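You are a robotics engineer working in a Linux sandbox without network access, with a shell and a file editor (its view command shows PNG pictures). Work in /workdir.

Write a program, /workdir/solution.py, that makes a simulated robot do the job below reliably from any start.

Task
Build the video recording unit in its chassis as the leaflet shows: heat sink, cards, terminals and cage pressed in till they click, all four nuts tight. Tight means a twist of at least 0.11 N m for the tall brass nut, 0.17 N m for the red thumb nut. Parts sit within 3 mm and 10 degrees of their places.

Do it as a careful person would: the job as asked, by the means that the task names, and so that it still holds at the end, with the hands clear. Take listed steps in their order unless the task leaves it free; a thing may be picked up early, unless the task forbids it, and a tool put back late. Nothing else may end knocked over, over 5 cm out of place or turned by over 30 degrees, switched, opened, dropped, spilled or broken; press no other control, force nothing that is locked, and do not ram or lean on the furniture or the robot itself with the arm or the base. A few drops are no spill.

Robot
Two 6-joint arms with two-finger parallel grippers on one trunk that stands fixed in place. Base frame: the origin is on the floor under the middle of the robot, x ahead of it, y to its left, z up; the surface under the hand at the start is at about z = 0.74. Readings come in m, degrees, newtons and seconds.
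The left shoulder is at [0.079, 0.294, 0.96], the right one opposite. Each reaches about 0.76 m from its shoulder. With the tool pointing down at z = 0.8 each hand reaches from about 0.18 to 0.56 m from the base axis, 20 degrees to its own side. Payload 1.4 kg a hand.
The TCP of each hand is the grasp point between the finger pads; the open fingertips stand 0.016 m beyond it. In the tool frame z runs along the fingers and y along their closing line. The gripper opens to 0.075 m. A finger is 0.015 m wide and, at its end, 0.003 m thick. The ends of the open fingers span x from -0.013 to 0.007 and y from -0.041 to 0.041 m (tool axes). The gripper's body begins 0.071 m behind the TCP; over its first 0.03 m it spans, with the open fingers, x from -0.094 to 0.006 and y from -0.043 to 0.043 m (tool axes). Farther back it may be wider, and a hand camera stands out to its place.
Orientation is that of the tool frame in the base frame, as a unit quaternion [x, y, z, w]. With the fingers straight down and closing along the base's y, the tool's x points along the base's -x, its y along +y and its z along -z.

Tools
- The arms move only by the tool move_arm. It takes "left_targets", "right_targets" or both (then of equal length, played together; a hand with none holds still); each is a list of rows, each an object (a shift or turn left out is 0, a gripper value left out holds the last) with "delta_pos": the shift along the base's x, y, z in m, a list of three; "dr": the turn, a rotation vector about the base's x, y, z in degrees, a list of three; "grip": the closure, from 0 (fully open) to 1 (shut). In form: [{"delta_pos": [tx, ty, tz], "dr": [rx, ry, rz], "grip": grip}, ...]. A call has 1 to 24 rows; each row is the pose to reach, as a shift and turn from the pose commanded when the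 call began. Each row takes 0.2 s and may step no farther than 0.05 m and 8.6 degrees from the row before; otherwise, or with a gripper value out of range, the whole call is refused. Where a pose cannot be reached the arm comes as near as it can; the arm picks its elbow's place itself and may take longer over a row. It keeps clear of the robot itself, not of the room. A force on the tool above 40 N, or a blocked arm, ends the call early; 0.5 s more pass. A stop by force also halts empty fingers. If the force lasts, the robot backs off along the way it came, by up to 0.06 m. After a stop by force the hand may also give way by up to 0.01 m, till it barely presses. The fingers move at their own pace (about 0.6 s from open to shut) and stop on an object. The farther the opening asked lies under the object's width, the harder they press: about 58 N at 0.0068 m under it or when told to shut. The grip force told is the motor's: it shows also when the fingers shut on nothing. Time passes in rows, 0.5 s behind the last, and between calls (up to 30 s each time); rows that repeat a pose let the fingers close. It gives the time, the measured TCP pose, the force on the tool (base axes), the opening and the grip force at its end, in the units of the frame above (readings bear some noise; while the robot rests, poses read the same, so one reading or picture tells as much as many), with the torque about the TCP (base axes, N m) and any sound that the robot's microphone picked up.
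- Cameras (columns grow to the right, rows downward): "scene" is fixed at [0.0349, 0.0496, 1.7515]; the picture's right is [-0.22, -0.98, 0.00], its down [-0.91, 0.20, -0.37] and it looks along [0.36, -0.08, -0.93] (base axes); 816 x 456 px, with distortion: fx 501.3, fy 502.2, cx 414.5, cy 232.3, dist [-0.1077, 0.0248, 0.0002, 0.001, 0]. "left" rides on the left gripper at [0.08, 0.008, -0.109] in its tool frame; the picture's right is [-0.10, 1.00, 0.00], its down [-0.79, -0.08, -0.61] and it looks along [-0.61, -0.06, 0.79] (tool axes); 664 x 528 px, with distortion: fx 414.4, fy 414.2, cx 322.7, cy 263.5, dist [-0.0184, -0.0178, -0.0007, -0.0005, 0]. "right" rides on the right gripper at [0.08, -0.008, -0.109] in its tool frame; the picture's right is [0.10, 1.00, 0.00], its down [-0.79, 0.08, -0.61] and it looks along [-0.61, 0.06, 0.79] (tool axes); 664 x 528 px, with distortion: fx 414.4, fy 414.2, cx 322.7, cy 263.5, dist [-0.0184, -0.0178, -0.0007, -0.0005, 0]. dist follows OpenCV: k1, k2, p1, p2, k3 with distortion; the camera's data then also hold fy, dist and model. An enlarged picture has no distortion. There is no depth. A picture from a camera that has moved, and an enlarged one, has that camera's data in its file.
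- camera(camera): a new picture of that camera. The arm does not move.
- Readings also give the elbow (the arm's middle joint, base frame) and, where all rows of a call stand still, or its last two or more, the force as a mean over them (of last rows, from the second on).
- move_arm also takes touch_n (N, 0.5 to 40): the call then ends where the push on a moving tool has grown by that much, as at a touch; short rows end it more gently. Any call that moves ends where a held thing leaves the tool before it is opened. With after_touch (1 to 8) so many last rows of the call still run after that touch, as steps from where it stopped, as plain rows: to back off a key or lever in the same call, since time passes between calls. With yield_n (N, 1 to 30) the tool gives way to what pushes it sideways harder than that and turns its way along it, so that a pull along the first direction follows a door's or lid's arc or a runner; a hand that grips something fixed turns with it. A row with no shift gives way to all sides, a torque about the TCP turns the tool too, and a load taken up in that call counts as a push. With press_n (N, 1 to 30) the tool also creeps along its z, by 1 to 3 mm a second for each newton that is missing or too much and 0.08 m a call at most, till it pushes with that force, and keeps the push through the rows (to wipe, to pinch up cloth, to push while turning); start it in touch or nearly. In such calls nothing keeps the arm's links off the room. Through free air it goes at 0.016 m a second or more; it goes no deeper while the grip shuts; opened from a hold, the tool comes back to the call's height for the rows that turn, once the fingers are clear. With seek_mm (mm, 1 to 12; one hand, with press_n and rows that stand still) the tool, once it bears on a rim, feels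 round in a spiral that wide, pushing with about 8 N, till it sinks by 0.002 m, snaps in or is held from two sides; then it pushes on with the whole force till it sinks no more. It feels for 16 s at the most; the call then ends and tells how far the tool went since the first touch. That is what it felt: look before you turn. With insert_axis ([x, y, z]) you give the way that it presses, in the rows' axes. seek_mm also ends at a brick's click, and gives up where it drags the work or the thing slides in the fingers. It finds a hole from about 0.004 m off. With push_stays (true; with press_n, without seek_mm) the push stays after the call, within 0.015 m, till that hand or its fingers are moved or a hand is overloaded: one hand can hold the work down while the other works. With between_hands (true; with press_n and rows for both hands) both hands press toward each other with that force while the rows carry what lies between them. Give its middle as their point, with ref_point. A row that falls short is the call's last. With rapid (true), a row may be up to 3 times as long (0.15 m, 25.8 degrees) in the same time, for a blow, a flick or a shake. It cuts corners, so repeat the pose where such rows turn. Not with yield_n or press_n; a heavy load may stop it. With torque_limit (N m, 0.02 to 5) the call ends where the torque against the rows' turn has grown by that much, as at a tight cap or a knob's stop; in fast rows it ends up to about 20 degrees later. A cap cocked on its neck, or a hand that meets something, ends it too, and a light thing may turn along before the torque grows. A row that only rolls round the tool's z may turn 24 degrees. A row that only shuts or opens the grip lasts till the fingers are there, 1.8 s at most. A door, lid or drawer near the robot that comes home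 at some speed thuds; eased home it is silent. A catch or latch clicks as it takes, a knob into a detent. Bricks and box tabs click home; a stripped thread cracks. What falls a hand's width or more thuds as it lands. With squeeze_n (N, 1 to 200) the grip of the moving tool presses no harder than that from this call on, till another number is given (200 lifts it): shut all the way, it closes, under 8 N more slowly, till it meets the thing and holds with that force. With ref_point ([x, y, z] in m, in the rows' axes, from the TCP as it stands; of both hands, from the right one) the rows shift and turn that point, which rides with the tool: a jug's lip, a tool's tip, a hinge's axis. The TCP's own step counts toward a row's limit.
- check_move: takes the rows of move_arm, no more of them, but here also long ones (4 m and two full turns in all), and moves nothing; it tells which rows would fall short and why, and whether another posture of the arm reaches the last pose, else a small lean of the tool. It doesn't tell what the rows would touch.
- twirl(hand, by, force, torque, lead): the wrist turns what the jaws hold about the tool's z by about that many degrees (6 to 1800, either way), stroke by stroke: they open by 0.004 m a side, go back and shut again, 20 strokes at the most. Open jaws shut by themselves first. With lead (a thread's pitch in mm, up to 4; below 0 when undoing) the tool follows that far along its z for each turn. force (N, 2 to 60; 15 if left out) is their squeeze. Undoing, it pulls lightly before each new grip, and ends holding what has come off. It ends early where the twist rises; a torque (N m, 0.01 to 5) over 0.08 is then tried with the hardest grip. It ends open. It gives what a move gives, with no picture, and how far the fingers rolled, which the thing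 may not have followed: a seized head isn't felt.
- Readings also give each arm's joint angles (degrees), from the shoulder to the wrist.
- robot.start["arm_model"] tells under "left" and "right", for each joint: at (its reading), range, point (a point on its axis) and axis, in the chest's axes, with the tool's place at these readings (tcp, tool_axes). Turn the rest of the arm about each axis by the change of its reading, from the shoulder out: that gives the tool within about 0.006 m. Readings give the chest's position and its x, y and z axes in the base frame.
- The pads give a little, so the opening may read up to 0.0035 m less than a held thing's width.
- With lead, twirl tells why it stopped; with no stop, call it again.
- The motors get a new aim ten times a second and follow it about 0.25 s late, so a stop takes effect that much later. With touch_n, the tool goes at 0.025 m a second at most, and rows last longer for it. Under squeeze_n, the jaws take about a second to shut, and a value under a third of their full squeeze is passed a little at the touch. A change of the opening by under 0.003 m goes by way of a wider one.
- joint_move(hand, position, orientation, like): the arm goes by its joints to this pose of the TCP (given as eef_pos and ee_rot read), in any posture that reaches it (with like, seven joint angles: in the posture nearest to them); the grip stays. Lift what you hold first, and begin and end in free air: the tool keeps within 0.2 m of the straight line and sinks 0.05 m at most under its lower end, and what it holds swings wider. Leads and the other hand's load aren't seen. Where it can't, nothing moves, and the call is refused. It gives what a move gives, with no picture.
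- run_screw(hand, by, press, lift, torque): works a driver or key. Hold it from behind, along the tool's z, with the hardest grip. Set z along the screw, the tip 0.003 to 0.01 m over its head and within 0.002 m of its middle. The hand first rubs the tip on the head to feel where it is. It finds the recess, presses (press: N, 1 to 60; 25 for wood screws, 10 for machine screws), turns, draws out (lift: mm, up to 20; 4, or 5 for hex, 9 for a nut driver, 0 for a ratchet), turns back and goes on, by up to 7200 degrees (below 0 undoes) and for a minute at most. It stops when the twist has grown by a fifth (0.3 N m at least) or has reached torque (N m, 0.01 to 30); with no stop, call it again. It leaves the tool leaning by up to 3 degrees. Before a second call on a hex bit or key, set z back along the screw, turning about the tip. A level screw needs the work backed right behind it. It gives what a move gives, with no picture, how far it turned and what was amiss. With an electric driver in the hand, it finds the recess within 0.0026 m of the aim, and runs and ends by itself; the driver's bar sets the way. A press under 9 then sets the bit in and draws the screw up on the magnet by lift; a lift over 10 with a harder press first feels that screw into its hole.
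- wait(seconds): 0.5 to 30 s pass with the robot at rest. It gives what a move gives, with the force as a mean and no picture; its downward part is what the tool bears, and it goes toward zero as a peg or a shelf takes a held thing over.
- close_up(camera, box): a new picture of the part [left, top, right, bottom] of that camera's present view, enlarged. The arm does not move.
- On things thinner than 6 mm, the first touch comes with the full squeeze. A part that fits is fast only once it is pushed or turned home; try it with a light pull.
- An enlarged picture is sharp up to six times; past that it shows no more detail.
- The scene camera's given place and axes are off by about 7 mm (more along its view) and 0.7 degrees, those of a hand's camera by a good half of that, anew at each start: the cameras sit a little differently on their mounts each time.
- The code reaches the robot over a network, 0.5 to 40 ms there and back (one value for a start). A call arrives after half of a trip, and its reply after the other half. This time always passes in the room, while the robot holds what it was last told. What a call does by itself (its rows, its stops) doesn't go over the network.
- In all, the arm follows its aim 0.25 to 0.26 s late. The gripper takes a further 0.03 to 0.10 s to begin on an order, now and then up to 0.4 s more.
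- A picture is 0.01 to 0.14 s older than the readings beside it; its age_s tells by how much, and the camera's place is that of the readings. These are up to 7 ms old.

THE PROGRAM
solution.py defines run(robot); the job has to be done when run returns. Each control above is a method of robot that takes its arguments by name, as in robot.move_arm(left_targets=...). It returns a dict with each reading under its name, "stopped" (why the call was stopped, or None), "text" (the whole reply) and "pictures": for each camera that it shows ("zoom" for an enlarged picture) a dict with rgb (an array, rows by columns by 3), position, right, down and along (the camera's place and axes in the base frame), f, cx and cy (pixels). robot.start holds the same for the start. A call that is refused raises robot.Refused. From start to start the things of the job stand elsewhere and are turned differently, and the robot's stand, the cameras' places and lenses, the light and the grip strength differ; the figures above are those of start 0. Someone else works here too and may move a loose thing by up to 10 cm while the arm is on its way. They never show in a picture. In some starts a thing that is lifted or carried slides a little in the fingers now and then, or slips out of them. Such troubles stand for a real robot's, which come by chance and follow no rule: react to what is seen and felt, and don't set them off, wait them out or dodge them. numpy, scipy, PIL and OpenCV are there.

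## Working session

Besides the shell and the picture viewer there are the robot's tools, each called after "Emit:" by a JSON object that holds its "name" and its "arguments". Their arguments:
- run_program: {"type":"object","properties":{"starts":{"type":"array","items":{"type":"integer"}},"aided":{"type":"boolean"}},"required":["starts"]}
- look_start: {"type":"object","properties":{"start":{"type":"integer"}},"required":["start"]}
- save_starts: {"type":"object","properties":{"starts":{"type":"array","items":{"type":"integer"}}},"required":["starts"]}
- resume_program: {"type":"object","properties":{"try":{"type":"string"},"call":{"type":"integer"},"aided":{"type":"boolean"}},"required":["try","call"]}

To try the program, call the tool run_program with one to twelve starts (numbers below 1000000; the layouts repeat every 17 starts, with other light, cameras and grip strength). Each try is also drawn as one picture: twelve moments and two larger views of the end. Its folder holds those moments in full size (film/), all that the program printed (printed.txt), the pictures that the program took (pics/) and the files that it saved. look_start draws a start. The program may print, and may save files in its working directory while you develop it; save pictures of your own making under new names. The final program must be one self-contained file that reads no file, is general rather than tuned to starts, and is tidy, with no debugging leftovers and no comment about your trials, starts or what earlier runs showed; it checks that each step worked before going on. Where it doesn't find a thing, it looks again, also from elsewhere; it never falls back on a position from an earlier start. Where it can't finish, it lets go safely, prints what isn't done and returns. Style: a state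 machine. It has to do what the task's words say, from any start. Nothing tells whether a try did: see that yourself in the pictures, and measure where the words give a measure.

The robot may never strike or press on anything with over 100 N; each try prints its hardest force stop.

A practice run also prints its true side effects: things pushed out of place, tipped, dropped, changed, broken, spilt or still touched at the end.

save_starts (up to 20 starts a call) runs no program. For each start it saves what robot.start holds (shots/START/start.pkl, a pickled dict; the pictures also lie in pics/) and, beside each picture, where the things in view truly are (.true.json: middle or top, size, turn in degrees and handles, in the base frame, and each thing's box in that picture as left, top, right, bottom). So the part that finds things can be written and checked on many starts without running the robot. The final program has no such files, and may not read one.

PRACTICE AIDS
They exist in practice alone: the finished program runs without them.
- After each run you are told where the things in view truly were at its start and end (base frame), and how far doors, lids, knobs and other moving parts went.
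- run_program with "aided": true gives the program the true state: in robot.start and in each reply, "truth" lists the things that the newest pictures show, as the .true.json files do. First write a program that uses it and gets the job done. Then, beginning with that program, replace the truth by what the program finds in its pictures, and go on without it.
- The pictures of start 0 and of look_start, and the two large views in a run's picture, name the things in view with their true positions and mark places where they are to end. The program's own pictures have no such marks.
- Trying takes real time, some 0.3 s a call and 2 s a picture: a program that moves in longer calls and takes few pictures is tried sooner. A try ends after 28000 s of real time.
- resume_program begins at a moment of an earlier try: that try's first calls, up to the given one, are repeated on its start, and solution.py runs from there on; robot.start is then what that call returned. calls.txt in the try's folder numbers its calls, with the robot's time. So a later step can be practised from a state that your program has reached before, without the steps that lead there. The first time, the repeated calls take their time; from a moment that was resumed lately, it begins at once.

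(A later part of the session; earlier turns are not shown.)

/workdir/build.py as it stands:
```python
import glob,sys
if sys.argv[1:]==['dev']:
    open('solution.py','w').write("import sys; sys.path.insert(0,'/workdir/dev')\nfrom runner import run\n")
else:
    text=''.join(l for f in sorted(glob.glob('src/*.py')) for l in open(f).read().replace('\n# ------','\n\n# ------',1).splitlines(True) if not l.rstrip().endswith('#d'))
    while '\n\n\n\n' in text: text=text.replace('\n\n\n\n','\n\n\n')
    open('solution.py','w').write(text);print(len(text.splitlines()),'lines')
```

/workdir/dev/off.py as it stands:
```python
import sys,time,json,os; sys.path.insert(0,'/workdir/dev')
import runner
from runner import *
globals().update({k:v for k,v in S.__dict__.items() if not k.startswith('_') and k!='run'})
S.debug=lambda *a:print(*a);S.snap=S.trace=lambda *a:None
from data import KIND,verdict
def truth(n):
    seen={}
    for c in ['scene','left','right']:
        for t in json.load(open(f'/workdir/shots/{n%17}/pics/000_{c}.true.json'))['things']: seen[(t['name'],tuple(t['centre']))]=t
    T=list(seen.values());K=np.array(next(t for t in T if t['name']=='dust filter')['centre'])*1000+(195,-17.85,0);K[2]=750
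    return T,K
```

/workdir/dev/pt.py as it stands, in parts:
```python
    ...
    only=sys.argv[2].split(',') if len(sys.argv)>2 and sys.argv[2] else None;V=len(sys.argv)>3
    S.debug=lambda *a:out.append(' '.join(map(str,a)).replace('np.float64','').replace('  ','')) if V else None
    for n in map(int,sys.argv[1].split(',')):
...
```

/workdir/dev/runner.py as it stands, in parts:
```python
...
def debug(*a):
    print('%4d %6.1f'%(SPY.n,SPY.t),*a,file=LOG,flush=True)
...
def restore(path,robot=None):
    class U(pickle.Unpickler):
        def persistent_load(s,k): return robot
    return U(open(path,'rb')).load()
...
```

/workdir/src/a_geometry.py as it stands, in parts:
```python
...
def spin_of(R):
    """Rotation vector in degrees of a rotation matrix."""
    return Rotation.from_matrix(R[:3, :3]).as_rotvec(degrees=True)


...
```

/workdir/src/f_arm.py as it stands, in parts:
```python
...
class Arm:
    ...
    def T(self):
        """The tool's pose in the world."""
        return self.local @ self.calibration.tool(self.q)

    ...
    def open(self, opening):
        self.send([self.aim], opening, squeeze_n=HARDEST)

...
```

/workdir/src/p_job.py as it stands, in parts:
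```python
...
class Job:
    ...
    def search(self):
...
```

View /workdir/tmp/a.png

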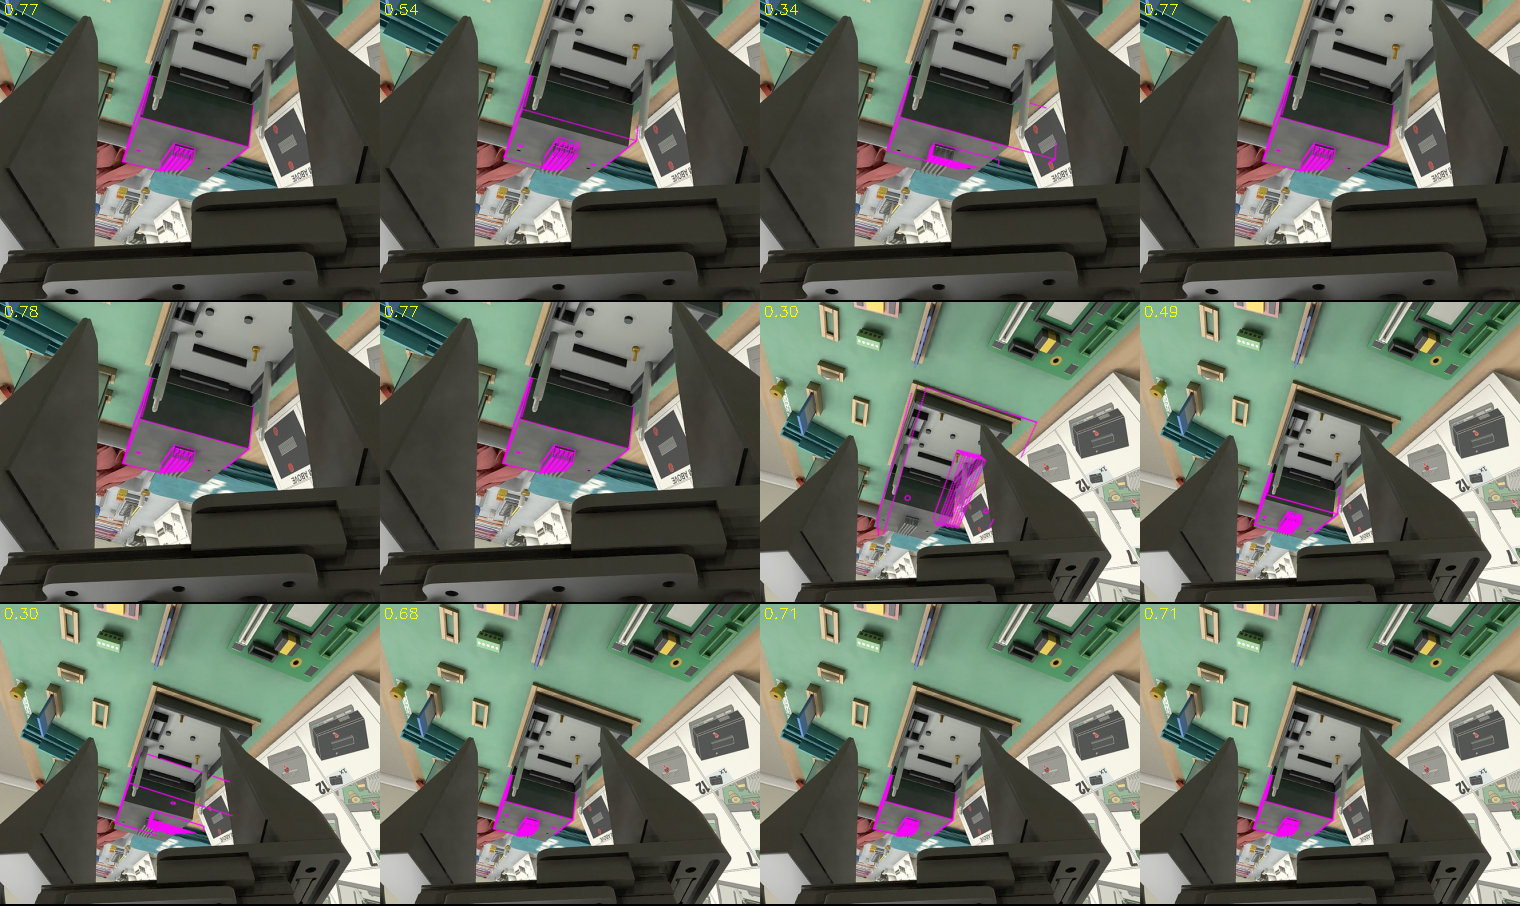

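```bash
cd /workdir; python build.py dev; echo '{"keep":0,"until":"job.state.value==\"next_step\""}' > dev/cfg.json; cat src/l_hands.py; for r in 030_start87 029_start70; do grep -n -A32 "== brass nut \[-24" runs/$r/debug.txt | cut -c1-170 | sed 's/np.float64//g' | grep -v "settle\|true"; done; sed -n 335,362p runs/032_start121/calls.txt | awk '{printf "%s:%s:%s ", $1,$2,$4}'
```

```text
# ------------------------------------------------------------------------------------------- taking and putting

SQUEEZE, EMPTY = 50.0, 0.6


def within_reach(arm, T, point=(0, 0, 0)):
    """The tool pose, leant about a point of the tool as little as the arm needs to take it."""
    waist = np.radians(arm.readings(T)[0])
    poses = np.array([turned(T, sign * a * at(np.sin(waist), -np.cos(waist), 0), apply(T, point))
                      for a in np.arange(0, 25, 0.5) for sign in (1, -1)])
    spare = np.minimum(arm.reach(poses), 0.75 * LEEWAY)
    return poses[spare.argmax()]


def above(arm, relief, T, least, shell, room):
    """The lowest tool pose, at least so high above T, at which a shell has that much room."""
    for height in np.arange(least, 160, 4):
        lifted = within_reach(arm, shifted(T, height * Z), foot_of(arm, T))
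        if relief.room(lifted[None], shell)[0] > room:
            break
    return lifted


def widest_gap(arm, relief, T, width, most):
    """How far each finger can stand off a part without coming near other things."""
    gaps = np.arange(1.0, min(most, (WIDEST - width) / 2) + 0.1, 0.5)
    rooms = np.array([relief.room(T[None], hand_shell(arm.side, width + 2 * g))[0] for g in gaps])
    return gaps[np.argmax(np.minimum(gaps, rooms + 0.5) + 0.01 * gaps)]


def way_down(arm, relief, T, height):
    """The sideways shift that leaves the hand and its load the most room as they come down to a height over T."""
    shifts = np.array([0 * X] + [r * spin(a * Z) @ X for r in (4, 8) for a in range(0, 360, 45)])
    rooms = [relief.room(np.array([shifted(T, shift + h * Z) for h in np.arange(height, height + 90, 12)]), arm.shell()).min()
             for shift in shifts]
    return shifts[np.argmax(np.minimum(rooms, 6) - 0.1 * np.linalg.norm(shifts, axis=1))]


def feasible(arm, relief, T, width):
    """Whether the arm can take a tool pose with the fingers that far apart."""
    return arm.reach(T[None])[0] > 0.5 and relief.room(T[None], hand_shell(arm.side, width) * np.float32([1, 1, 1, 0]))[0] > -0.3


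def rise(arm, height):
    arm.settle(within_reach(arm, shifted(arm.T, height * Z)), 5, 2)


def look_at(bench, arm, thing):
    """A picture enlarged to the place where a part was last known to lie."""
    return bench.look(arm, around(thing.middle, 1.4 * thing.model.radius + 5))[0]


def descend(arm, tool, height):
    """Comes straight down to a tool pose from that high above it."""
    arm.settle(within_reach(arm, shifted(tool, height * Z)))
    arm.glide([tool], 5.0)
    for _ in range(2):
        if arm.miss(tool)[2] > -3.5 and np.abs(arm.miss(tool)).max() > 1.3:
            arm.glide([tool])
    debug(f"  at grip: miss {arm.miss(tool).round(1)} {gap(tool, arm.T)[1]:.1f} force {arm.force}")  #d
    if np.abs(arm.miss(tool)).max() > 3:
        raise Trouble("the fingers did not get round the part")


def shut_on(arm, width):
    return max(width - 3.3, 0.25 * width) < arm.width < width + 2.5


def take(bench, arm, thing, move):
    """From above the part: goes down round it, shuts the fingers and lifts it."""
    tool, model = move.start @ move.pick, thing.model
    arm.open(move.width + 2 * widest_gap(arm, bench.relief(thing), tool, move.width, 6))
    tips = apply(tool, FINGER_TIP)[:, 2].min()
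    descend(arm, tool, apply(move.start, model.corners)[:, 2].max() + 6 - tips)
    x, _, z, _, turn, _ = difference(inv(move.start @ move.grip) @ arm.T, HERE)
    arm.close(SQUEEZE)
    debug(f"  closed: width {arm.width:.1f} of {move.width:.1f} squeeze {arm.squeeze} miss {arm.miss(tool).round(1)}")  #d
    askew = angle(move.pick[:3, 1], move.grip[:3, 1])
    if not shut_on(arm, move.width + 0.2 * askew):
        raise Trouble(f"the fingers did not close on the {thing.kind}")
    bench.things.remove(thing)
    arm.load = Thing(thing.kind, inv(move.grip @ pose((x, 0, z), spin(turn * Y))))
    arm.anchor = arm.load.T
    rise(arm, 22 + 0.017 * askew * model.radius)


def look_at_load(bench, arm):
    """Learns from one pair of pictures where the arm is and how the part sits in its fingers.
    Tells whether the part has slid from where the fingers took it."""
    load, model, T = arm.load, arm.load.model, arm.T
    if arm.width < EMPTY:
        raise Trouble(f"the {load.kind} has slipped out")
    view, _ = bench.look(arm, around(apply(T, load.middle), 1.3 * model.radius + 14))
    covers = arm.cover()[:1] + bench.covers(view.T[:3, 3], apply(T, load.middle), model.radius + 10)
    view.T, covers = arm.mount, [(other, inv(arm.T) @ where) for other, where in covers]
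    blurs, tcp = (1.2, 0.8, 0.5, 0.3, max(0.22, model.radius / 300)), np.zeros(3)
    tilt = 0.35 if arm.width < 30 else 1.0
    found = fit(model, [view], load.T, trust((1.2, 0.2, 1.2), (tilt, 2.5, tilt)), blurs, covers, tcp, arm.anchor)
    starts = slide(model, view, [turned(load.T, a * Y, tcp) for a in range(-30, 31, 6)], 14, 0.7, covers)[:3]
    other = max([found] + [fit(model, [view], start, trust((5, 0.25, 5), (tilt, 12, tilt)), blurs, covers, tcp, arm.anchor)
                           for _, start in starts], key=lambda f: f.score)
    here, there = (apply(each.T, model.middle) for each in (found, other))
    odds = 1.5 if abs(angle(there - here + 1e-9, here - view.T[:3, 3]) - 90) > 63 and gap(found.T, other.T)[1] < 8 else 1.15
    slid = other.score > found.score + 0.06 and evidence(model, other, view, covers) > odds * evidence(model, found, view, covers)
    debug(f"  held {found.score:.2f}/{other.score:.2f} e{evidence(model, found, view, covers):.0f}/{evidence(model, other, view, covers):.0f} from anchor {difference((other if slid else found).T @ inv(arm.anchor), HERE).round(1)}", "SLID" * slid)  #d
    load.T = other.T if slid else found.T
    arm.anchor = load.T if slid else arm.anchor
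    snap(f"held {found.score:.2f}/{other.score:.2f}", view, [(model, load.T), (bench.unit(), inv(arm.T))], covers + [(model, load.T)])  #d
    return slid


def foot_of(arm, T=None):
    """The point of the tool's frame that is level with the load's lowest point and under its middle, now or at T.
    Of an empty hand it is the TCP."""
    if arm.load is None:
        return np.zeros(3)
    T = arm.T if T is None else T
    held, model = T @ arm.load.T, arm.load.model
    return apply(inv(T), [*apply(held, model.middle)[:2], apply(held, model.corners)[:, 2].min()])


def hold_at(arm, goal, height=0.0):
    """The tool pose that holds the load so far above a pose."""
    return shifted(like(arm.load.kind, goal, arm.T @ arm.load.T), height * Z) @ inv(arm.load.T)


def load_offset(arm, goal):
    """The shift and turn by which the load is off a pose."""
    held = arm.T @ arm.load.T
    return difference(held, like(arm.load.kind, goal, held))


def push(arm, T, force, slant=0.0):
    """Presses the load down with a force, slanted by a share of the hand's lean, while the tool keeps to T."""
    foot = foot_of(arm)
    done = arm.steer([arm.posture(T, force * unit(slant * T[:3, 2] - (1 - slant) * Z), foot)], 0, 0)
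    debug(f"   push {force:.0f}: off {(-arm.miss(T, foot)).round(1)} turn {difference(arm.T, T)[3:].round(1)} F {arm.force} w {arm.width:.1f} {arm.heard}")  #d
    return done


def wiggle(arm, T, force, sideways):
    """Rubs the load round a pose under a light push, so that it finds its way in."""
    foot = foot_of(arm)
    pulls = [spin(a * Z) @ X * sideways * min(a / 900, (1440 - a) / 120, 1) for a in range(60, 1441, 60)]
    arm.steer([arm.posture(T, pull - force * Z, foot) for pull in pulls], 0)
    debug(f"   wiggle: off {(-arm.miss(T, foot)).round(1)} turn {difference(arm.T, T)[3:].round(1)} {arm.heard}")  #d


def play_of(arm):
    """How far the load's foot strays when it is tugged to either side."""
    T, foot, strays = arm.T, foot_of(arm), []
    for pull in (3, -3, 0):
        arm.steer([arm.posture(T, pull * unit(T[:3, 1] * (1, 1, 0)) - Z, foot)], 0, checked=False)
        strays.append(np.hypot(*arm.miss(T, foot)[:2]))
    debug(f"   tug {np.round(strays, 1)}")  #d
    return max(strays)


def withdraw(bench, arm):
    """Rises clear with empty fingers and opens them."""
    arm.unload()
    arm.settle(above(arm, bench.relief(), arm.T, 20, swept_shell(arm.side, arm.width), 3), 5, 2)
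    arm.open(WIDEST)


def part_fingers(bench, arm, but=None):
    """Stops pressing and opens the fingers as far as there is room."""
    arm.steer([arm.q], 0)
    width = arm.width + 1.2
    arm.open(width + 2 * widest_gap(arm, bench.relief(but), arm.T, width, 5))


def let_go(bench, arm):
    """Opens the fingers. Gives the part as it should now lie."""
    thing = Thing(arm.load.kind, arm.T @ arm.load.T)
    arm.unload()
    part_fingers(bench, arm)
    bench.things.append(thing)
    return thing
213: 351  560.5 == brass nut [-24.   75.   11.6]
214- 351  560.5   direct 13.2; pick [(8.1), inf] seat [(2.4), (1.6)]
215- 351  560.5 plan 13.2 left w16 lean 51>51 onto seat [128. 220.   1.] > [-24.  75.  12.]
218- 357  574.4   register 0.88 n143 shift 1.4 miss [-2.3 -0.  -0.8 -0.3 -0.1  0.1] 
219- 357  574.4   seen 0.82 c0.60 s1.00 moved 1.4 0.0
221- 360  579.6   at grip: miss [-1.   0.1 -0.2] 0.4 force [-2.5  0.1  0.2]
222- 361  580.5   closed: width 14.5 of 16.0 squeeze 43.1 miss [-1.4  1.   2.1]
226- 367  587.1   register 0.64 n696 shift 1.2 miss [-0.5  3.4  1.4  0.2 -0.5  0.4] 
227- 367  587.1   held 0.85/0.87 e26/27 from anchor [-2.3  0.1  0.1 -0.   1.  -0. ] 
231- 370  588.9   register 0.60 n504 shift 1.2 miss [-0.8  2.9  0.9  0.1 -0.3  0.1] 
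232- 370  588.9   held 0.86/0.86 e26/26 from anchor [-2.2  0.1  0.1 -0.   0.9 -0. ] 
233- 371  591.3   lowered to 3.5: [ 0.9  0.2  2.9 -0.1 -0.1  0. ] 
234- 375  595.1    push 2: off [-1.5  1.  -4.8] turn [0.1 0.4 0.1] F [-0.8 -0.1  1.4] w 14.5 
237- 377  595.1   register 0.59 n302 shift 1.2 miss [-0.2  1.5  2.   0.2 -0.1 -0.1] 
238- 377  595.1   held 0.82/0.83 e12/13 from anchor [-1.7  0.1 -0.2 -0.   1.1 -0. ] 
239- 377  595.1   seen at [-1.6  1.1  0.8  0.5  0.6  0. ]
240- 380  598.6    tug [array([9.6, 3.7, 2.6]), array([-5.2, -4.5,  0.1]), array([-1.1, -0.5,  0.1])] play 17.1
241- 380  598.6 TROUBLE in lower: the brass nut does not go in
245- 386  603.3   register 0.67 n640 shift 1.1 miss [-0.7  0.5  0.8 -0.1 -0.2  0. ] 
222: 344  566.0 == brass nut [-24.   75.   11.6]
223- 344  566.0   direct 14.9; pick [(9.9), inf] seat [(2.4), (1.6)]
224- 344  566.0 plan 14.9 left w16 lean 51>51 onto seat [129. 219.   1.] > [-24.  75.  12.]
227- 349  578.1   register 0.90 n137 shift 1.4 miss [-3.8  1.6  0.7 -0.2  0.3  0.3] 
228- 349  578.1   seen 0.82 c0.66 s1.00 moved 1.9 0.0
230- 354  584.7   at grip: miss [-0.9  0.2 -2.8] 0.2 force [-0.9  0.6  0.4]
231- 355  586.1   closed: width 14.7 of 16.0 squeeze 42.9 miss [-1.2 -0.1 -1.5]
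233- 358  591.3 UNSTEADY left [ 0.   0.   0.6 -0.2  0.1  0. ] [-1.8  1.8 -3.8  0.4  0.3  0. ]
236- 361  592.3   register 0.65 n766 shift 1.3 miss [-0.4 -0.5  0.5 -0.2 -0.2 -0.2] 
237- 361  592.3   held 0.85/0.85 e25/25 from anchor [-1.2  0.2  0.6 -0.1  1.2  0. ] 
242- 366  596.0   register 0.61 n615 shift 1.2 miss [ 0.   0.  -0.2 -0.1 -0.  -0. ] 
243- 366  596.0   held 0.83/0.83 e26/26 from anchor [-1.1  0.1  0.6 -0.1  0.6  0. ] 
244- 368  599.4   lowered to 3.5: [ 2.3 -1.8  7.3 -0.6 -0.8 -0. ] 
245- 370  601.2    push 2: off [ 1.8 -2.2  1.8] turn [-0.8 -0.5 -0.2] F [ 0.6 -0.4  0.3] w 14.7 
248- 372  601.2   register 0.61 n429 shift 1.2 miss [-0.6  0.9  0.6 -0.1 -0.8  0.1] 
249- 372  601.2   held 0.85/0.85 e21/21 from anchor [-0.7  0.1  0.4 -0.2  0.4  0.1] 
250- 372  601.2   seen at [ 1.4 -1.3  6.1 -0.8 -1.4 -0. ]
254- 380  608.1   register 0.64 n686 shift 1.1 miss [-0.1 -0.6 -0.3 -0.2  0.6 -0.2] 
335:570.9:move_arm 336:572.5:move_arm 337:574.8:move_arm 338:576.3:move_arm 339:578.7:move_arm 340:579.6:move_arm 341:580.5:move_arm 342:581.5:move_arm 343:582.4:move_arm 344:583.3:move_arm 345:584.4:wait 346:585.3:move_arm 347:586.9:move_arm 348:587.9:wait 349:588.9:wait 350:590.0:move_arm 351:590.1:camera 352:590.1:close_up 353:598.0:move_arm 354:599.0:wait 355:604.4:move_arm 356:604.4:camera 357:604.4:close_up 358:606.1:move_arm 359:607.6:move_arm 360:608.6:wait 361:610.4:move_arm 362:611.3:move_arm 
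```

Emit:
{"name": "run_program", "arguments": {"starts": [116,121]}}

```text
start 116: the program ran to its end; ended at 87 s after 60 calls; force stops 0; side effects: none; picture: runs/033_start116/film.png
truly, at the start (base frame, m): main board middle [0.592, 0.167, 0.765], turned -90.0 degrees; coin cell middle [0.389, 0.015, 0.76], turned -90.0 degrees; cooling fan middle [0.325, 0.145, 0.77], turned -97.0 degrees; dust filter middle [0.365, -0.045, 0.778], turned -90.0 degrees; video disk middle [0.4, -0.22, 0.785], turned -90.0 degrees; video disk middle [0.4, -0.285, 0.785], turned -90.0 degrees; recorder lid middle [0.568, -0.288, 0.791], turned -90.0 degrees; tall brass nut middle [0.495, 0.21, 0.761], turned 141.0 degrees; tall brass nut middle [0.319, -0.041, 0.761], turned -10.0 degrees; heat sink middle [0.43, 0.286, 0.749], turned 171.0 degrees; memory card middle [0.485, 0.105, 0.764], turned -90.0 degrees; power card middle [0.434, 0.121, 0.755], turned -85.0 degrees; alarm terminal middle [0.344, 0.225, 0.759], turned -149.0 degrees; alarm terminal middle [0.434, 0.08, 0.759], turned -176.0 degrees; disk cage middle [0.361, -0.141, 0.77], turned 67.0 degrees; red thumb nut middle [0.292, -0.387, 0.749], turned -16.0 degrees
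truly, at the end (base frame, m): main board middle [0.592, 0.167, 0.765], turned -90.0 degrees; coin cell middle [0.389, 0.015, 0.76], turned -90.0 degrees; cooling fan middle [0.325, 0.145, 0.77], turned -97.0 degrees; dust filter middle [0.365, -0.045, 0.778], turned -90.0 degrees; video disk middle [0.4, -0.22, 0.785], turned -90.0 degrees; video disk middle [0.4, -0.285, 0.785], turned -90.0 degrees; recorder lid middle [0.568, -0.288, 0.791], turned -90.0 degrees; tall brass nut middle [0.495, 0.21, 0.761], turned 141.0 degrees; tall brass nut middle [0.319, -0.041, 0.761], turned -10.0 degrees; heat sink middle [0.43, 0.286, 0.749], turned 171.0 degrees; memory card middle [0.485, 0.105, 0.764], turned -90.0 degrees; power card middle [0.434, 0.121, 0.755], turned -85.0 degrees; alarm terminal middle [0.344, 0.225, 0.759], turned -149.0 degrees; alarm terminal middle [0.434, 0.08, 0.759], turned -176.0 degrees; disk cage middle [0.361, -0.141, 0.77], turned 67.0 degrees; red thumb nut middle [0.292, -0.387, 0.749], turned -16.0 degrees
skipped [] left ['board', 'brass nut', 'brass nut', 'coin cell', 'heat sink', 'power card', 'memory card', 'terminal', 'terminal', 'fan', 'filter', 'cage', 'disk', 'disk', 'lid', 'red nut', 'red nut']
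calls 60 t 86.5 pics 39

start 121: the program ran to its end; ended at 73 s after 45 calls; force stops 0; side effects: none; picture: runs/033_start121/film.png
truly, at the start (base frame, m): main board middle [0.636, 0.11, 0.765], turned -22.0 degrees; coin cell middle [0.44, -0.035, 0.76], turned -90.0 degrees; cooling fan middle [0.334, -0.329, 0.765], turned 158.0 degrees; dust filter middle [0.415, -0.095, 0.778], turned -90.0 degrees; video disk middle [0.45, -0.27, 0.785], turned -90.0 degrees; video disk middle [0.45, -0.335, 0.785], turned -90.0 degrees; recorder lid middle [0.618, -0.338, 0.791], turned -90.0 degrees; tall brass nut middle [0.74, 0.107, 0.751], turned -59.0 degrees; tall brass nut middle [0.478, -0.086, 0.761], turned 90.0 degrees; heat sink middle [0.51, 0.19, 0.757], turned -45.0 degrees; memory card middle [0.535, 0.055, 0.764], turned -90.0 degrees; power card middle [0.413, 0.198, 0.747], turned -108.0 degrees; alarm terminal middle [0.337, 0.017, 0.749], turned 120.0 degrees; alarm terminal middle [0.442, -0.078, 0.759], turned 163.0 degrees; disk cage middle [0.346, -0.12, 0.768], turned 11.0 degrees; red thumb nut middle [0.408, -0.222, 0.757], turned -37.0 degrees
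truly, at the end (base frame, m): coin cell middle [0.44, -0.035, 0.76], turned -90.0 degrees; cooling fan middle [0.334, -0.329, 0.765], turned 158.0 degrees; dust filter middle [0.415, -0.095, 0.778], turned -90.0 degrees; video disk middle [0.45, -0.27, 0.785], turned -90.0 degrees; video disk middle [0.45, -0.335, 0.785], turned -90.0 degrees; recorder lid middle [0.618, -0.338, 0.791], turned -90.0 degrees; tall brass nut middle [0.478, -0.086, 0.761], turned 90.0 degrees; heat sink middle [0.51, 0.19, 0.757], turned -45.0 degrees; memory card middle [0.535, 0.055, 0.764], turned -90.0 degrees; power card middle [0.413, 0.198, 0.747], turned -108.0 degrees; alarm terminal middle [0.337, 0.017, 0.749], turned 120.0 degrees; alarm terminal middle [0.442, -0.078, 0.759], turned 163.0 degrees; disk cage middle [0.346, -0.12, 0.768], turned 11.0 degrees; red thumb nut middle [0.408, -0.222, 0.757], turned -37.0 degrees; red thumb nut middle [0.383, -0.411, 0.757], turned 144.0 degrees; red t-shirt middle [0.47, -0.62, 0.773]
skipped [] left ['board', 'brass nut', 'brass nut', 'coin cell', 'heat sink', 'power card', 'memory card', 'terminal', 'terminal', 'fan', 'filter', 'cage', 'disk', 'disk', 'lid', 'red nut', 'red nut']
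calls 45 t 70.2 pics 28
```

```bash
cd /workdir; cut -c1-150 runs/033_start116/debug.txt; python - <<'E'
import sys; sys.path.insert(0,'/workdir/dev')
from off import *
from builtins import print
job=restore('runs/033_start116/end.pkl')
for t in job.bench.things: print(t.kind,t.T[:3,3].round(),spin_of(t.T).round())
E
for f in 014_left 015_zoom 016_zoom 030_left; do md5sum runs/03[23]_start116/pics/$f.json;done
```

```text
   7   12.2   register 0.60 n464 shift 23.6 miss [-7.8  7.4 14.1  0.   3.6  0.6] 
   7   12.2 left sighting 0.60
   9   15.2   register 0.62 n392 shift 4.9 miss [ 3.9  1.7 -5.   2.   0.2 -0.3] 
   9   15.2 left sighting 0.62
  12   19.7   register 0.64 n461 shift 2.2 miss [-0.9 -1.  -0.1  0.   0.1  0. ] 
  12   19.7 left sighting 0.64
  13   19.7   lead lid at [  12. -140.   40.]: 0.70 c0.74 s0.58
  14   19.7   lead board at [ 42. 202.   7.]: 0.73 c0.76 s0.50
  15   19.7   lead cage at [-208.  -68.   20.]: 0.48 c0.49 s0.62
  16   19.7   lead fan at [ 20. 198.   8.]: 0.41 c0.04 s1.00
  17   19.7   lead heat sink at [  8. 198.   8.]: 0.31 c-0.05 s1.00
  18   19.7   lead heat sink at [ 42. 220.   8.]: 0.80 c0.28 s0.66
  19   19.7   lead terminal at [ 70. 220.   8.]: 0.66 c0.68 s1.00
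  20   19.7   lead terminal at [-125.  145.    8.]: 0.86 c0.61 s1.00
  21   19.7   lead brass nut at [-248.   10.    8.]: 0.82 c0.85 s1.00
  22   19.7   lead brass nut at [-235.   30.    8.]: 0.83 c0.72 s0.18
  23   19.7   lead brass nut at [ 35. 200.   8.]: 0.40 c-0.16 s1.00
  23   19.7 search left gains [284, 240] missing ['board', 'cage', 'power card', 'fan', 'brass nut', 'red nut']
  25   36.4   register 0.60 n211 shift 2.3 miss [ 1.4  0.2 -1.1 -0.5  0.3  0.1] 
  26   36.4   lead board at [ 48. 228.   7.]: 0.79 c0.57 s0.87
  27   36.4   lead power card at [-125.  185.    8.]: 0.81 c0.69 s1.00
  28   36.4   lead fan at [-240.  212.    8.]: 0.67 c0.82 s0.54
  29   36.4   lead fan at [-130.  350.    8.]: 0.46 c0.27 s1.00
  30   36.4   lead terminal at [-215.  288.    8.]: 0.81 c0.77 s1.00
  30   36.4   slow survey 23.4
  30   36.4 search left gains [235, 252] missing ['cage', 'fan', 'brass nut', 'red nut']
  32   45.9   register 0.72 n337 shift 2.0 miss [ 0.6 -1.7  0.8  0.4 -0.   0.1] 
  33   45.9   lead cage at [-198.  -75.   20.]: 0.83 c0.89 s1.00
  33   45.9 search left gains [111, 197] missing ['fan', 'brass nut', 'red nut']
  35   52.1   register 0.74 n104 shift 1.8 miss [ 1.   0.4 -0.6  0.1 -0.3 -0.3] 
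  36   52.1   lead fan at [-228.  210.    8.]: 0.73 c0.85 s1.00
  36   52.1 search right gains [70, 174] missing ['brass nut', 'red nut']
  43   62.9   register 0.62 n332 shift 23.9 miss [-4.7 -0.6 15.2  0.8 -0.9  1.1] 
  43   62.9 right sighting 0.62
  45   67.0   register 0.64 n303 shift 3.4 miss [-0.5  2.  -0.5 -0.4  0.5  0.2] 
  45   67.0 right sighting 0.64
  47   70.6   register 0.67 n361 shift 2.8 miss [-2.8 -0.2 -0.6 -0.  -0.7  0.2] 
  47   70.6 right sighting 0.67
  47   70.6 search right gains [82, 211] missing ['brass nut', 'red nut']
  49   73.4   register 0.68 n120 shift 2.6 miss [ 0.8  2.1 -1.8  0.6 -0.2  0. ] 
  50   73.4   lead red nut at [-140. -318.    7.]: 0.88 c0.88 s1.00
  51   73.4   lead red nut at [-268. -325.    7.]: 0.78 c0.89 s1.00
  51   73.4 search right gains [41, 65] missing ['brass nut']
  53   78.1   register 0.67 n237 shift 1.7 miss [-0.7 -0.7  1.8 -0.1  0.  -0.3] 
  53   78.1 search right gains [41, 36] missing ['brass nut']
  55   80.6   register 0.57 n172 shift 1.7 miss [ 0.7  2.   1.  -0.1 -0.   0.3] 
  55   80.6 search right gains [42, 25] missing ['brass nut']
  57   82.9   register 0.70 n86 shift 1.7 miss [ 0.9  1.7 -2.8  0.5  0.1  0.3] 
  57   82.9 search right gains [36, 31] missing ['brass nut']
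  59   86.5   register 0.74 n359 shift 1.7 miss [ 0.2  0.4  1.2 -0.1 -0.  -0.1] 
  60   86.5   lead brass nut at [-62. 282.   8.]: 0.79 c0.87 s1.00
  60   86.5 skipped [] left ['board', 'brass nut', 'brass nut', 'coin cell', 'heat sink', 'power card', 'memory card', 'terminal', 'terminal', 'fan', 
  60   86.5 end next_step pics 39 cpu 38
disk [-160. -157.    0.] [0. 0. 0.]
disk [-160. -222.    0.] [0. 0. 0.]
filter [-195.   18.    0.] [0. 0. 0.]
memory card [-75. 168.   0.] [0. 0. 0.]
coin cell [-170.   78.    0.] [0. 0. 0.]
lid [   7. -147.   23.] [ 4. -0.  2.]
heat sink [ 22. 245.  21.] [ 80. -22.  19.]
terminal [-126.  142.    0.] [ 0.  0. 94.]
brass nut [-241.   21.   -0.] [ -0.  -0. 149.]
board [ 32. 229.   8.] [ 0.  0. -0.]
power card [-128.  199.    5.] [90.  6.  5.]
terminal [-216.  287.   -0.] [  0.  -0. -59.]
cage [-199.  -79.   -0.] [ -0.  -0. -23.]
fan [-237.  188.   20.] [  8. 124. 123.]
red nut [-142. -316.    1.] [   8.   14. -130.]
red nut [-265. -322.   -7.] [-23. -34.  87.]
brass nut [-67. 271.  -0.] [ -0.   0. -28.]
8d2ff085d5ce6475cc76df52bfcc588f  runs/032_start116/pics/014_left.json
c0a2cf2e5f07e718e9cbd72fa3bc493d  runs/032_start116/pics/015_zoom.json
f40b069c6a16fd00283c735a65e174b9  runs/032_start116/pics/016_zoom.json
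78da418437c011ffc4227a104b9f864b  runs/033_start116/pics/016_zoom.json
691720705aa29b04149284dea1601d44  runs/032_start116/pics/030_left.json
```

```bash
cd /workdir; cat > tmp/g1.py <<'E'
import re,glob,numpy as np
R=[]
for f in sorted(glob.glob('runs/02[6-9]_*/debug.txt')+glob.glob('runs/03[01]_*/debug.txt')):
    kind=None;cur=None
    for l in open(f):
        if ' == ' in l: kind=l.split('== ')[1].split(' [')[0].strip()
        m=re.search(r'plan ([\d.]+) (\w+) w(\d+) lean (\d+)>(\d+) onto (\S+( \w+)?) \[(.*?)\]',l)
        if m: cur=dict(run=f.split('/')[1],kind=kind,cost=float(m[1]),lean=int(m[4]),w=int(m[3]),pos=m[8],n=l.split()[0]);continue
        if cur is None: continue
        m=re.search(r'register ([\d.]+) n(\d+)',l)
        if m and 'miss' not in cur: cur['reg']=(float(m[1]),int(m[2]))
        m=re.search(r'at grip: miss \[(.*?)\]',l)
        if m and 'miss' not in cur: cur['miss']=np.array(m[1].split(),float)
        if 'TROUBLE in grip' in l: cur['fail']=l.split(': ')[-1].strip();R.append(cur);cur=None;continue
        m=re.search(r'from anchor \[(.*?)\]',l)
        if m and 'miss' in cur: cur['off']=np.array(m[1].split(),float);R.append(cur);cur=None
ok=[r for r in R if 'off' in r]
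print(len(R),len(ok))
for lo,hi in((0,15),(15,30),(30,45),(45,55),(55,80)):
    for name,sel in(('nuts',lambda k:'nut' in k),('others',lambda k:'nut' not in k)):
        A=np.array([r['off'][:3] for r in ok if lo<=r['lean']<hi and sel(r['kind'])]);M=np.array([r['miss'] for r in ok if lo<=r['lean']<hi and sel(r['kind'])])
        if len(A): print(lo,hi,name,len(A),'fails',sum('fail' in r and lo<=r['lean']<hi and sel(r['kind']) for r in R),'mean',A.mean(0).round(1),'sd',A.std(0).round(1),'max',np.abs(A).max(0),'miss sd',M.std(0).round(1),M.mean(0).round(1))
for r in R:
    if 'fail' in r: print(r['run'],r['n'],r['kind'],r['cost'],'lean',r['lean'],'w',r['w'],r['pos'],r.get('reg'),r.get('miss'),r['fail'])
print('--')
for r in ok:
    if 'nut' in r['kind'] and (r['lean']>44 or np.abs(r['off'][[0,2]]).max()>2.5): print(r['run'],r['n'],r['kind'],r['cost'],'lean',r['lean'],r['pos'],r.get('reg'),r.get('miss'),r['off'][:3])
E
python tmp/g1.py; sed -n 352,385p runs/032_start121/calls.txt | awk '{printf "%s:%s:%s ", $1,$2,$4}'
```

```text
1066 1016
0 15 nuts 49 fails 0 mean [-0.1  0.  -0.2] sd [0.7 0.1 0.6] max [2.  0.5 1.9] miss sd [0.6 0.6 0.7] [0.4 0.2 0.1]
0 15 others 228 fails 21 mean [-0.3 -0.   0.1] sd [0.8 0.2 1.2] max [2.4 2.  8.9] miss sd [0.6 0.5 0.7] [ 0.3 -0.1  0.1]
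15 30 nuts 62 fails 3 mean [-0.3  0.  -0.1] sd [0.7 0.1 0.6] max [1.9 0.2 1.5] miss sd [0.5 0.6 0.7] [0.5 0.1 0.3]
15 30 others 273 fails 11 mean [-0.3 -0.   0.2] sd [0.8 0.1 1.1] max [4.9 0.7 8.5] miss sd [0.6 0.6 0.7] [ 0.3 -0.   0.2]
30 45 nuts 81 fails 2 mean [-0.2  0.  -0.1] sd [0.8 0.1 0.7] max [4.1 0.8 3.5] miss sd [0.6 0.6 0.8] [0.3 0.  0.2]
30 45 others 255 fails 10 mean [-0.2 -0.  -0. ] sd [0.9 0.1 1. ] max [4.2 0.7 8.5] miss sd [0.6 0.6 0.8] [0.3 0.1 0.2]
45 55 nuts 23 fails 3 mean [-0.3  0.   0.3] sd [0.6 0.1 0.4] max [2.3 0.4 1.5] miss sd [0.6 0.6 0.9] [0.4 0.  0.3]
45 55 others 33 fails 0 mean [-0.1 -0.  -0. ] sd [1.3 0.1 0.8] max [5.2 0.3 3.1] miss sd [0.6 0.5 0.7] [ 0.2 -0.   0.1]
55 80 others 12 fails 0 mean [ 0.2 -0.   0.9] sd [1.4 0.2 2.4] max [4.7 0.6 8.7] miss sd [0.7 0.4 0.7] [ 0.  -0.1  0.3]
026_start1 686 lid 51.4 lean 12 w 28   -0. -216.   42. (0.73, 109) [0.2 0.2 0.1] the fingers did not close on the lid
026_start1 698 lid 48.3 lean 8 w 28   -0. -219.   41. (0.76, 617) [ 1.2 -0.2  0. ] the fingers did not close on the lid
026_start1 719 lid 48.4 lean 10 w 28    4. -219.   40. (0.78, 583) [ 0.3 -0.7 -0.2] the fingers did not close on the lid
026_start1 729 lid 48.6 lean 12 w 28    5. -220.   40. (0.79, 597) [ 0.2 -0.3 -0.8] the fingers did not close on the lid
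026_start1 739 lid 49.0 lean 12 w 28    7. -219.   41. (0.79, 601) [ 1.  -1.2 -1.8] the fingers did not close on the lid
026_start1 760 lid 50.3 lean 12 w 28   14. -218.   40. (0.79, 458) [-0.3  0.1 -2.7] the fingers did not close on the lid
026_start1 772 lid 50.9 lean 12 w 28   14. -219.   40. (0.77, 413) [-0.3 -0.3 -1.1] the fingers did not close on the lid
026_start1 782 lid 49.4 lean 13 w 28   19. -217.   40. (0.79, 412) [0.3 0.1 1.1] the fingers did not close on the lid
026_start1 800 lid 51.3 lean 16 w 28   28. -216.   41. (0.79, 377) [ 5.2 -0.1 -0.3] the fingers did not get round the part
026_start1 815 lid 52.0 lean 15 w 28   29. -216.   40. (0.79, 258) [ 0.1  0.3 -0.6] the fingers did not close on the lid
026_start1 828 lid 52.2 lean 14 w 28   29. -216.   40. (0.79, 271) [ 0.4 -0.4  0.9] the fingers did not close on the lid
026_start1 847 lid 53.8 lean 22 w 28   37. -215.   40. (0.79, 174) [-0.2 -0.1  0.1] the fingers did not close on the lid
026_start1 863 lid 64.8 lean 35 w 28   37. -215.   40. (0.69, 445) [ 0.1 -0.6  0.3] the fingers did not close on the lid
026_start1 879 lid 55.6 lean 27 w 28   44. -213.   41. (0.83, 164) [-1.6 -0.9 -7. ] the fingers did not get round the part
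026_start13 1307 red nut 8.1 lean 29 w 24 -258.   17.   11. (0.77, 328) [-0.   0.2 -2.8] the fingers did not close on the red nut
026_start7 655 lid 49.6 lean 12 w 28    8. -225.   41. (0.82, 612) [ 0.   0.1 -0. ] the fingers did not close on the lid
026_start7 666 lid 50.4 lean 12 w 28    8. -225.   41. (0.79, 522) [-0.   0.5  0.8] the fingers did not close on the lid
026_start7 686 lid 50.5 lean 13 w 28   10. -225.   41. (0.8, 501) [-0.5 -0.3 -3.1] the fingers did not get round the part
026_start7 696 lid 50.7 lean 13 w 28   10. -225.   41. (0.81, 481) [ 0.5 -0.5  1. ] the fingers did not close on the lid
026_start7 704 lid 50.3 lean 12 w 28   10. -225.   41. (0.8, 487) [-0.2 -0.1  0.5] the fingers did not close on the lid
026_start7 721 lid 50.3 lean 12 w 28   15. -224.   42. (0.8, 495) [ 0.2 -0.6 -0.4] the fingers did not close on the lid
026_start7 730 lid 50.6 lean 14 w 28   16. -225.   41. (0.82, 495) [-0.1  0.3  1.1] the fingers did not close on the lid
026_start7 742 lid 50.9 lean 14 w 28   17. -224.   41. (0.82, 476) [-0.3  0.2 -1.4] the fingers did not close on the lid
026_start7 768 lid 52.5 lean 14 w 28   24. -222.   40. (0.82, 394) [-0.4 -0.8 -0.4] the fingers did not close on the lid
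027_start19 272 brass nut 28.7 lean 53 w 16 129. 220.   1. (0.91, 116) [1.8 0.  2.7] the fingers did not close on the brass nut
027_start19 285 brass nut 28.6 lean 53 w 16 129. 220.   0. (0.91, 100) [-0.3  0.3 -1.2] the fingers did not close on the brass nut
027_start24 629 lid 54.9 lean 40 w 28    9. -225.   41. (0.71, 535) [-0.6 -0.4 -0.3] the fingers did not close on the lid
027_start24 641 lid 55.3 lean 40 w 28    8. -226.   41. (0.73, 548) [-0.1  0.8  0.2] the fingers did not close on the lid
027_start24 660 lid 56.5 lean 38 w 28   16. -223.   41. (0.71, 515) [ 0.2 -0.3 -1.5] the fingers did not close on the lid
027_start24 679 lid 57.7 lean 35 w 28   18. -222.   41. (0.75, 504) [-0.4 -0.4 -1.1] the fingers did not close on the lid
027_start24 697 lid 58.7 lean 26 w 28   21. -221.   41. (0.8, 445) [-1.8  1.1 -6.9] the fingers did not get round the part
027_start24 718 lid 58.6 lean 26 w 28   21. -222.   40. (0.79, 442) [ 0.2 -0.9 -2.4] the fingers did not close on the lid
027_start30 736 fan 2.0 lean 28 w 40  18. -94.  23. (0.61, 539) [1.  1.1 1.1] the fingers did not close on the fan
027_start30 899 fan 1.7 lean 7 w 10 -60. -50.  11. (0.75, 648) [ 0.3 -0.2 -0.7] the fingers did not close on the fan
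027_start30 1004 fan 1.9 lean 19 w 10 -17. -42.   8. (0.26, 847) [ -4.1  -7.7 -19.9] the fingers did not get round the part
027_start8 621 terminal 22.9 lean 39 w 24 -40. 145.   9. (0.65, 389) [ 1.6 -0.4  3.1] the fingers did not get round the part
027_start8 932 lid 44.0 lean 17 w 28   14. -225.   41. (0.72, 330) [-1.  -0.8 -8.5] the fingers did not get round the part
028_start20 235 red nut 3.9 lean 18 w 24 -255.  -94.    7. (0.8, 181) [ 1.1  2.2 -5.7] the fingers did not get round the part
028_start20 245 red nut 3.9 lean 18 w 24 -254.  -95.    7. (0.74, 194) [ 1.1  2.4 -6. ] the fingers did not get round the part
028_start25 280 lid 35.8 lean 12 w 28   10. -225.   41. (0.59, 208) [  0.9  -0.1 -10.6] the fingers did not get round the part
028_start52 108 lid 46.1 lean 19 w 28   -1. -221.   41. (0.74, 439) [-1.8  0.8 -3.5] the fingers did not get round the part
029_start68 81 brass nut 3.9 lean 33 w 16 104. 205.   1. (0.84, 234) [ 2.2 -1.1  3.4] the fingers did not get round the part
029_start69 56 board 14.0 lean 33 w 12  38. 224.   8. (0.53, 640) [-1.4  1.5 -3.8] the fingers did not get round the part
029_start69 73 board 13.9 lean 32 w 12  31. 230.  10. (0.53, 589) [-1.4  0.6 -3.9] the fingers did not get round the part
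029_start69 101 board 14.0 lean 33 w 12  37. 226.   8. (0.51, 671) [-2.9 -0.6 -4.2] the fingers did not get round the part
029_start70 1211 lid 46.7 lean 8 w 28    9. -225.   41. (0.76, 63) [-0.5  0.3 -3.1] the fingers did not get round the part
029_start79 128 brass nut 2.6 lean 30 w 16  26. -13.  22. (0.82, 557) [23.5 -2.8  4.1] the fingers did not get round the part
029_start79 159 brass nut 12.9 lean 48 w 16  -83. -137.   11. (0.62, 212) None something is in the hand's way
030_start87 1136 lid 30.2 lean 36 w 28 -178.   10.   42. (0.57, 491) [-0.2  0.3  0.5] the arm was stopped
030_start88 435 power card 30.8 lean 18 w 32 -150.  308.   -2. (0.77, 424) [ 0.2  0.7 -2.8] the fingers did not close on the power card
--
026_start1 904 red nut 6.9 lean 46 -281. -145.   -2. (0.76, 322) [0.2 0.5 0.1] [-0.6  0.  -0.2]
026_start11 137 brass nut 8.4 lean 48  -83. -138.   11. (0.56, 192) [ 0.8 -0.3  1.3] [ 0.4 -0.   0.4]
026_start7 782 red nut 7.2 lean 45 -139.  -78.    7. (0.67, 359) [0.4 0.7 0.9] [-1.   0.4  0.1]
027_start18 892 red nut 10.7 lean 48 -283. -146.   -3. (0.74, 432) [ 1.1 -0.5  1.1] [-0.4  0.  -0.3]
027_start24 736 red nut 11.0 lean 45 -139.  -77.    7. (0.74, 344) [ 0.9 -0.2  0.2] [-0.6  0.  -0.4]
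028_start17 63 brass nut 4.0 lean 33  94. 208.  11. (0.89, 202) [ 0.6 -0.2  0.2] [-3.1  0.  -2. ]
028_start35 170 red nut 11.1 lean 45 -282. -144.   -3. (0.84, 314) [ 1.1 -0.6 -0.3] [-0.3  0.   0. ]
028_start36 167 brass nut 13.3 lean 51 129. 220.   1. (0.89, 177) [ 0.1 -0.3  1.2] [0.3 0.3 1.5]
028_start41 164 red nut 10.5 lean 45 -139.  -76.    7. (0.64, 238) [0.7 0.2 1.1] [-0.1  0.   0.1]
028_start52 163 red nut 11.2 lean 45 -280. -145.   -3. (0.77, 411) [ 1.3 -1.4 -0.2] [0.  0.  0.3]
028_start53 174 brass nut 21.1 lean 54 130. 220.   1. (0.83, 206) [0.5 0.3 0.7] [0.3 0.1 1. ]
028_start58 175 red nut 10.2 lean 45 -139.  -77.    7. (0.8, 192) [ 0.5 -0.5  0.6] [-0.3  0.1  0.2]
029_start68 97 brass nut 3.9 lean 33 108. 207.   1. (0.83, 239) [1.1 0.5 0.3] [-4.1 -0.5 -3.5]
029_start69 1159 red nut 11.4 lean 45 -283. -146.   -3. (0.75, 634) [0.2 0.6 0.9] [-0.3 -0.   0. ]
029_start70 344 brass nut 14.9 lean 51 129. 219.   1. (0.9, 137) [-0.9  0.2 -2.8] [-1.2  0.2  0.6]
029_start71 241 brass nut 41.6 lean 51  30. 138.  11. (0.66, 465) [ 0.4  1.2 -0. ] [ 0.3 -0.   0.3]
029_start75 909 red nut 10.9 lean 45 -139.  -78.    7. (0.8, 270) [-0.2 -0.2 -0.5] [-0.5  0.1  0.2]
029_start77 1018 red nut 5.9 lean 45 -228. -128.   12. (0.76, 622) [1.  0.8 0.7] [-0.2 -0.1  0.4]
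029_start79 176 brass nut 12.3 lean 48  -83. -137.   11. (0.54, 125) [0.  0.2 0.2] [0.  0.  0.2]
030_start101 1070 red nut 5.7 lean 45  -78. -250.   12. (0.75, 442) [-0.7  0.1  0. ] [0.2 0.  0.5]
030_start86 1036 red nut 10.8 lean 45 -282. -147.   -3. (0.76, 640) [ 0.9 -1.   1.2] [0.3 0.  0.4]
030_start87 351 brass nut 13.2 lean 51 128. 220.   1. (0.88, 143) [-1.   0.1 -0.2] [-2.3  0.1  0.1]
030_start88 107 brass nut 37.1 lean 51 -112.  330.    1. (0.72, 362) [ 1.1  1.  -0.5] [-0.  -0.1 -0.1]
030_start93 1298 red nut 6.1 lean 45 -112. -275.   12. (0.8, 343) [ 0.2 -0.1 -0.3] [0.1 0.  0.7]
030_start96 232 brass nut 13.7 lean 51  -83. -137.   11. (0.51, 181) [ 0.3 -0.8  0.9] [-0.   0.   0.4]
352:590.1:close_up 353:598.0:move_arm 354:599.0:wait 355:604.4:move_arm 356:604.4:camera 357:604.4:close_up 358:606.1:move_arm 359:607.6:move_arm 360:608.6:wait 361:610.4:move_arm 362:611.3:move_arm 363:612.2:move_arm 364:613.4:move_arm 365:615.4:move_arm 366:616.4:wait 367:617.7:move_arm 368:622.3:move_arm 369:623.3:wait 370:624.4:wait 371:624.4:camera 372:624.4:close_up 373:628.9:move_arm 374:628.9:camera 375:628.9:close_up 376:633.8:move_arm 377:633.8:camera 378:633.8:close_up 379:637.3:move_arm 380:638.3:wait 381:638.3:camera 382:640.5:move_arm 383:640.5:camera 384:646.2:move_arm 385:647.1:move_arm 
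```

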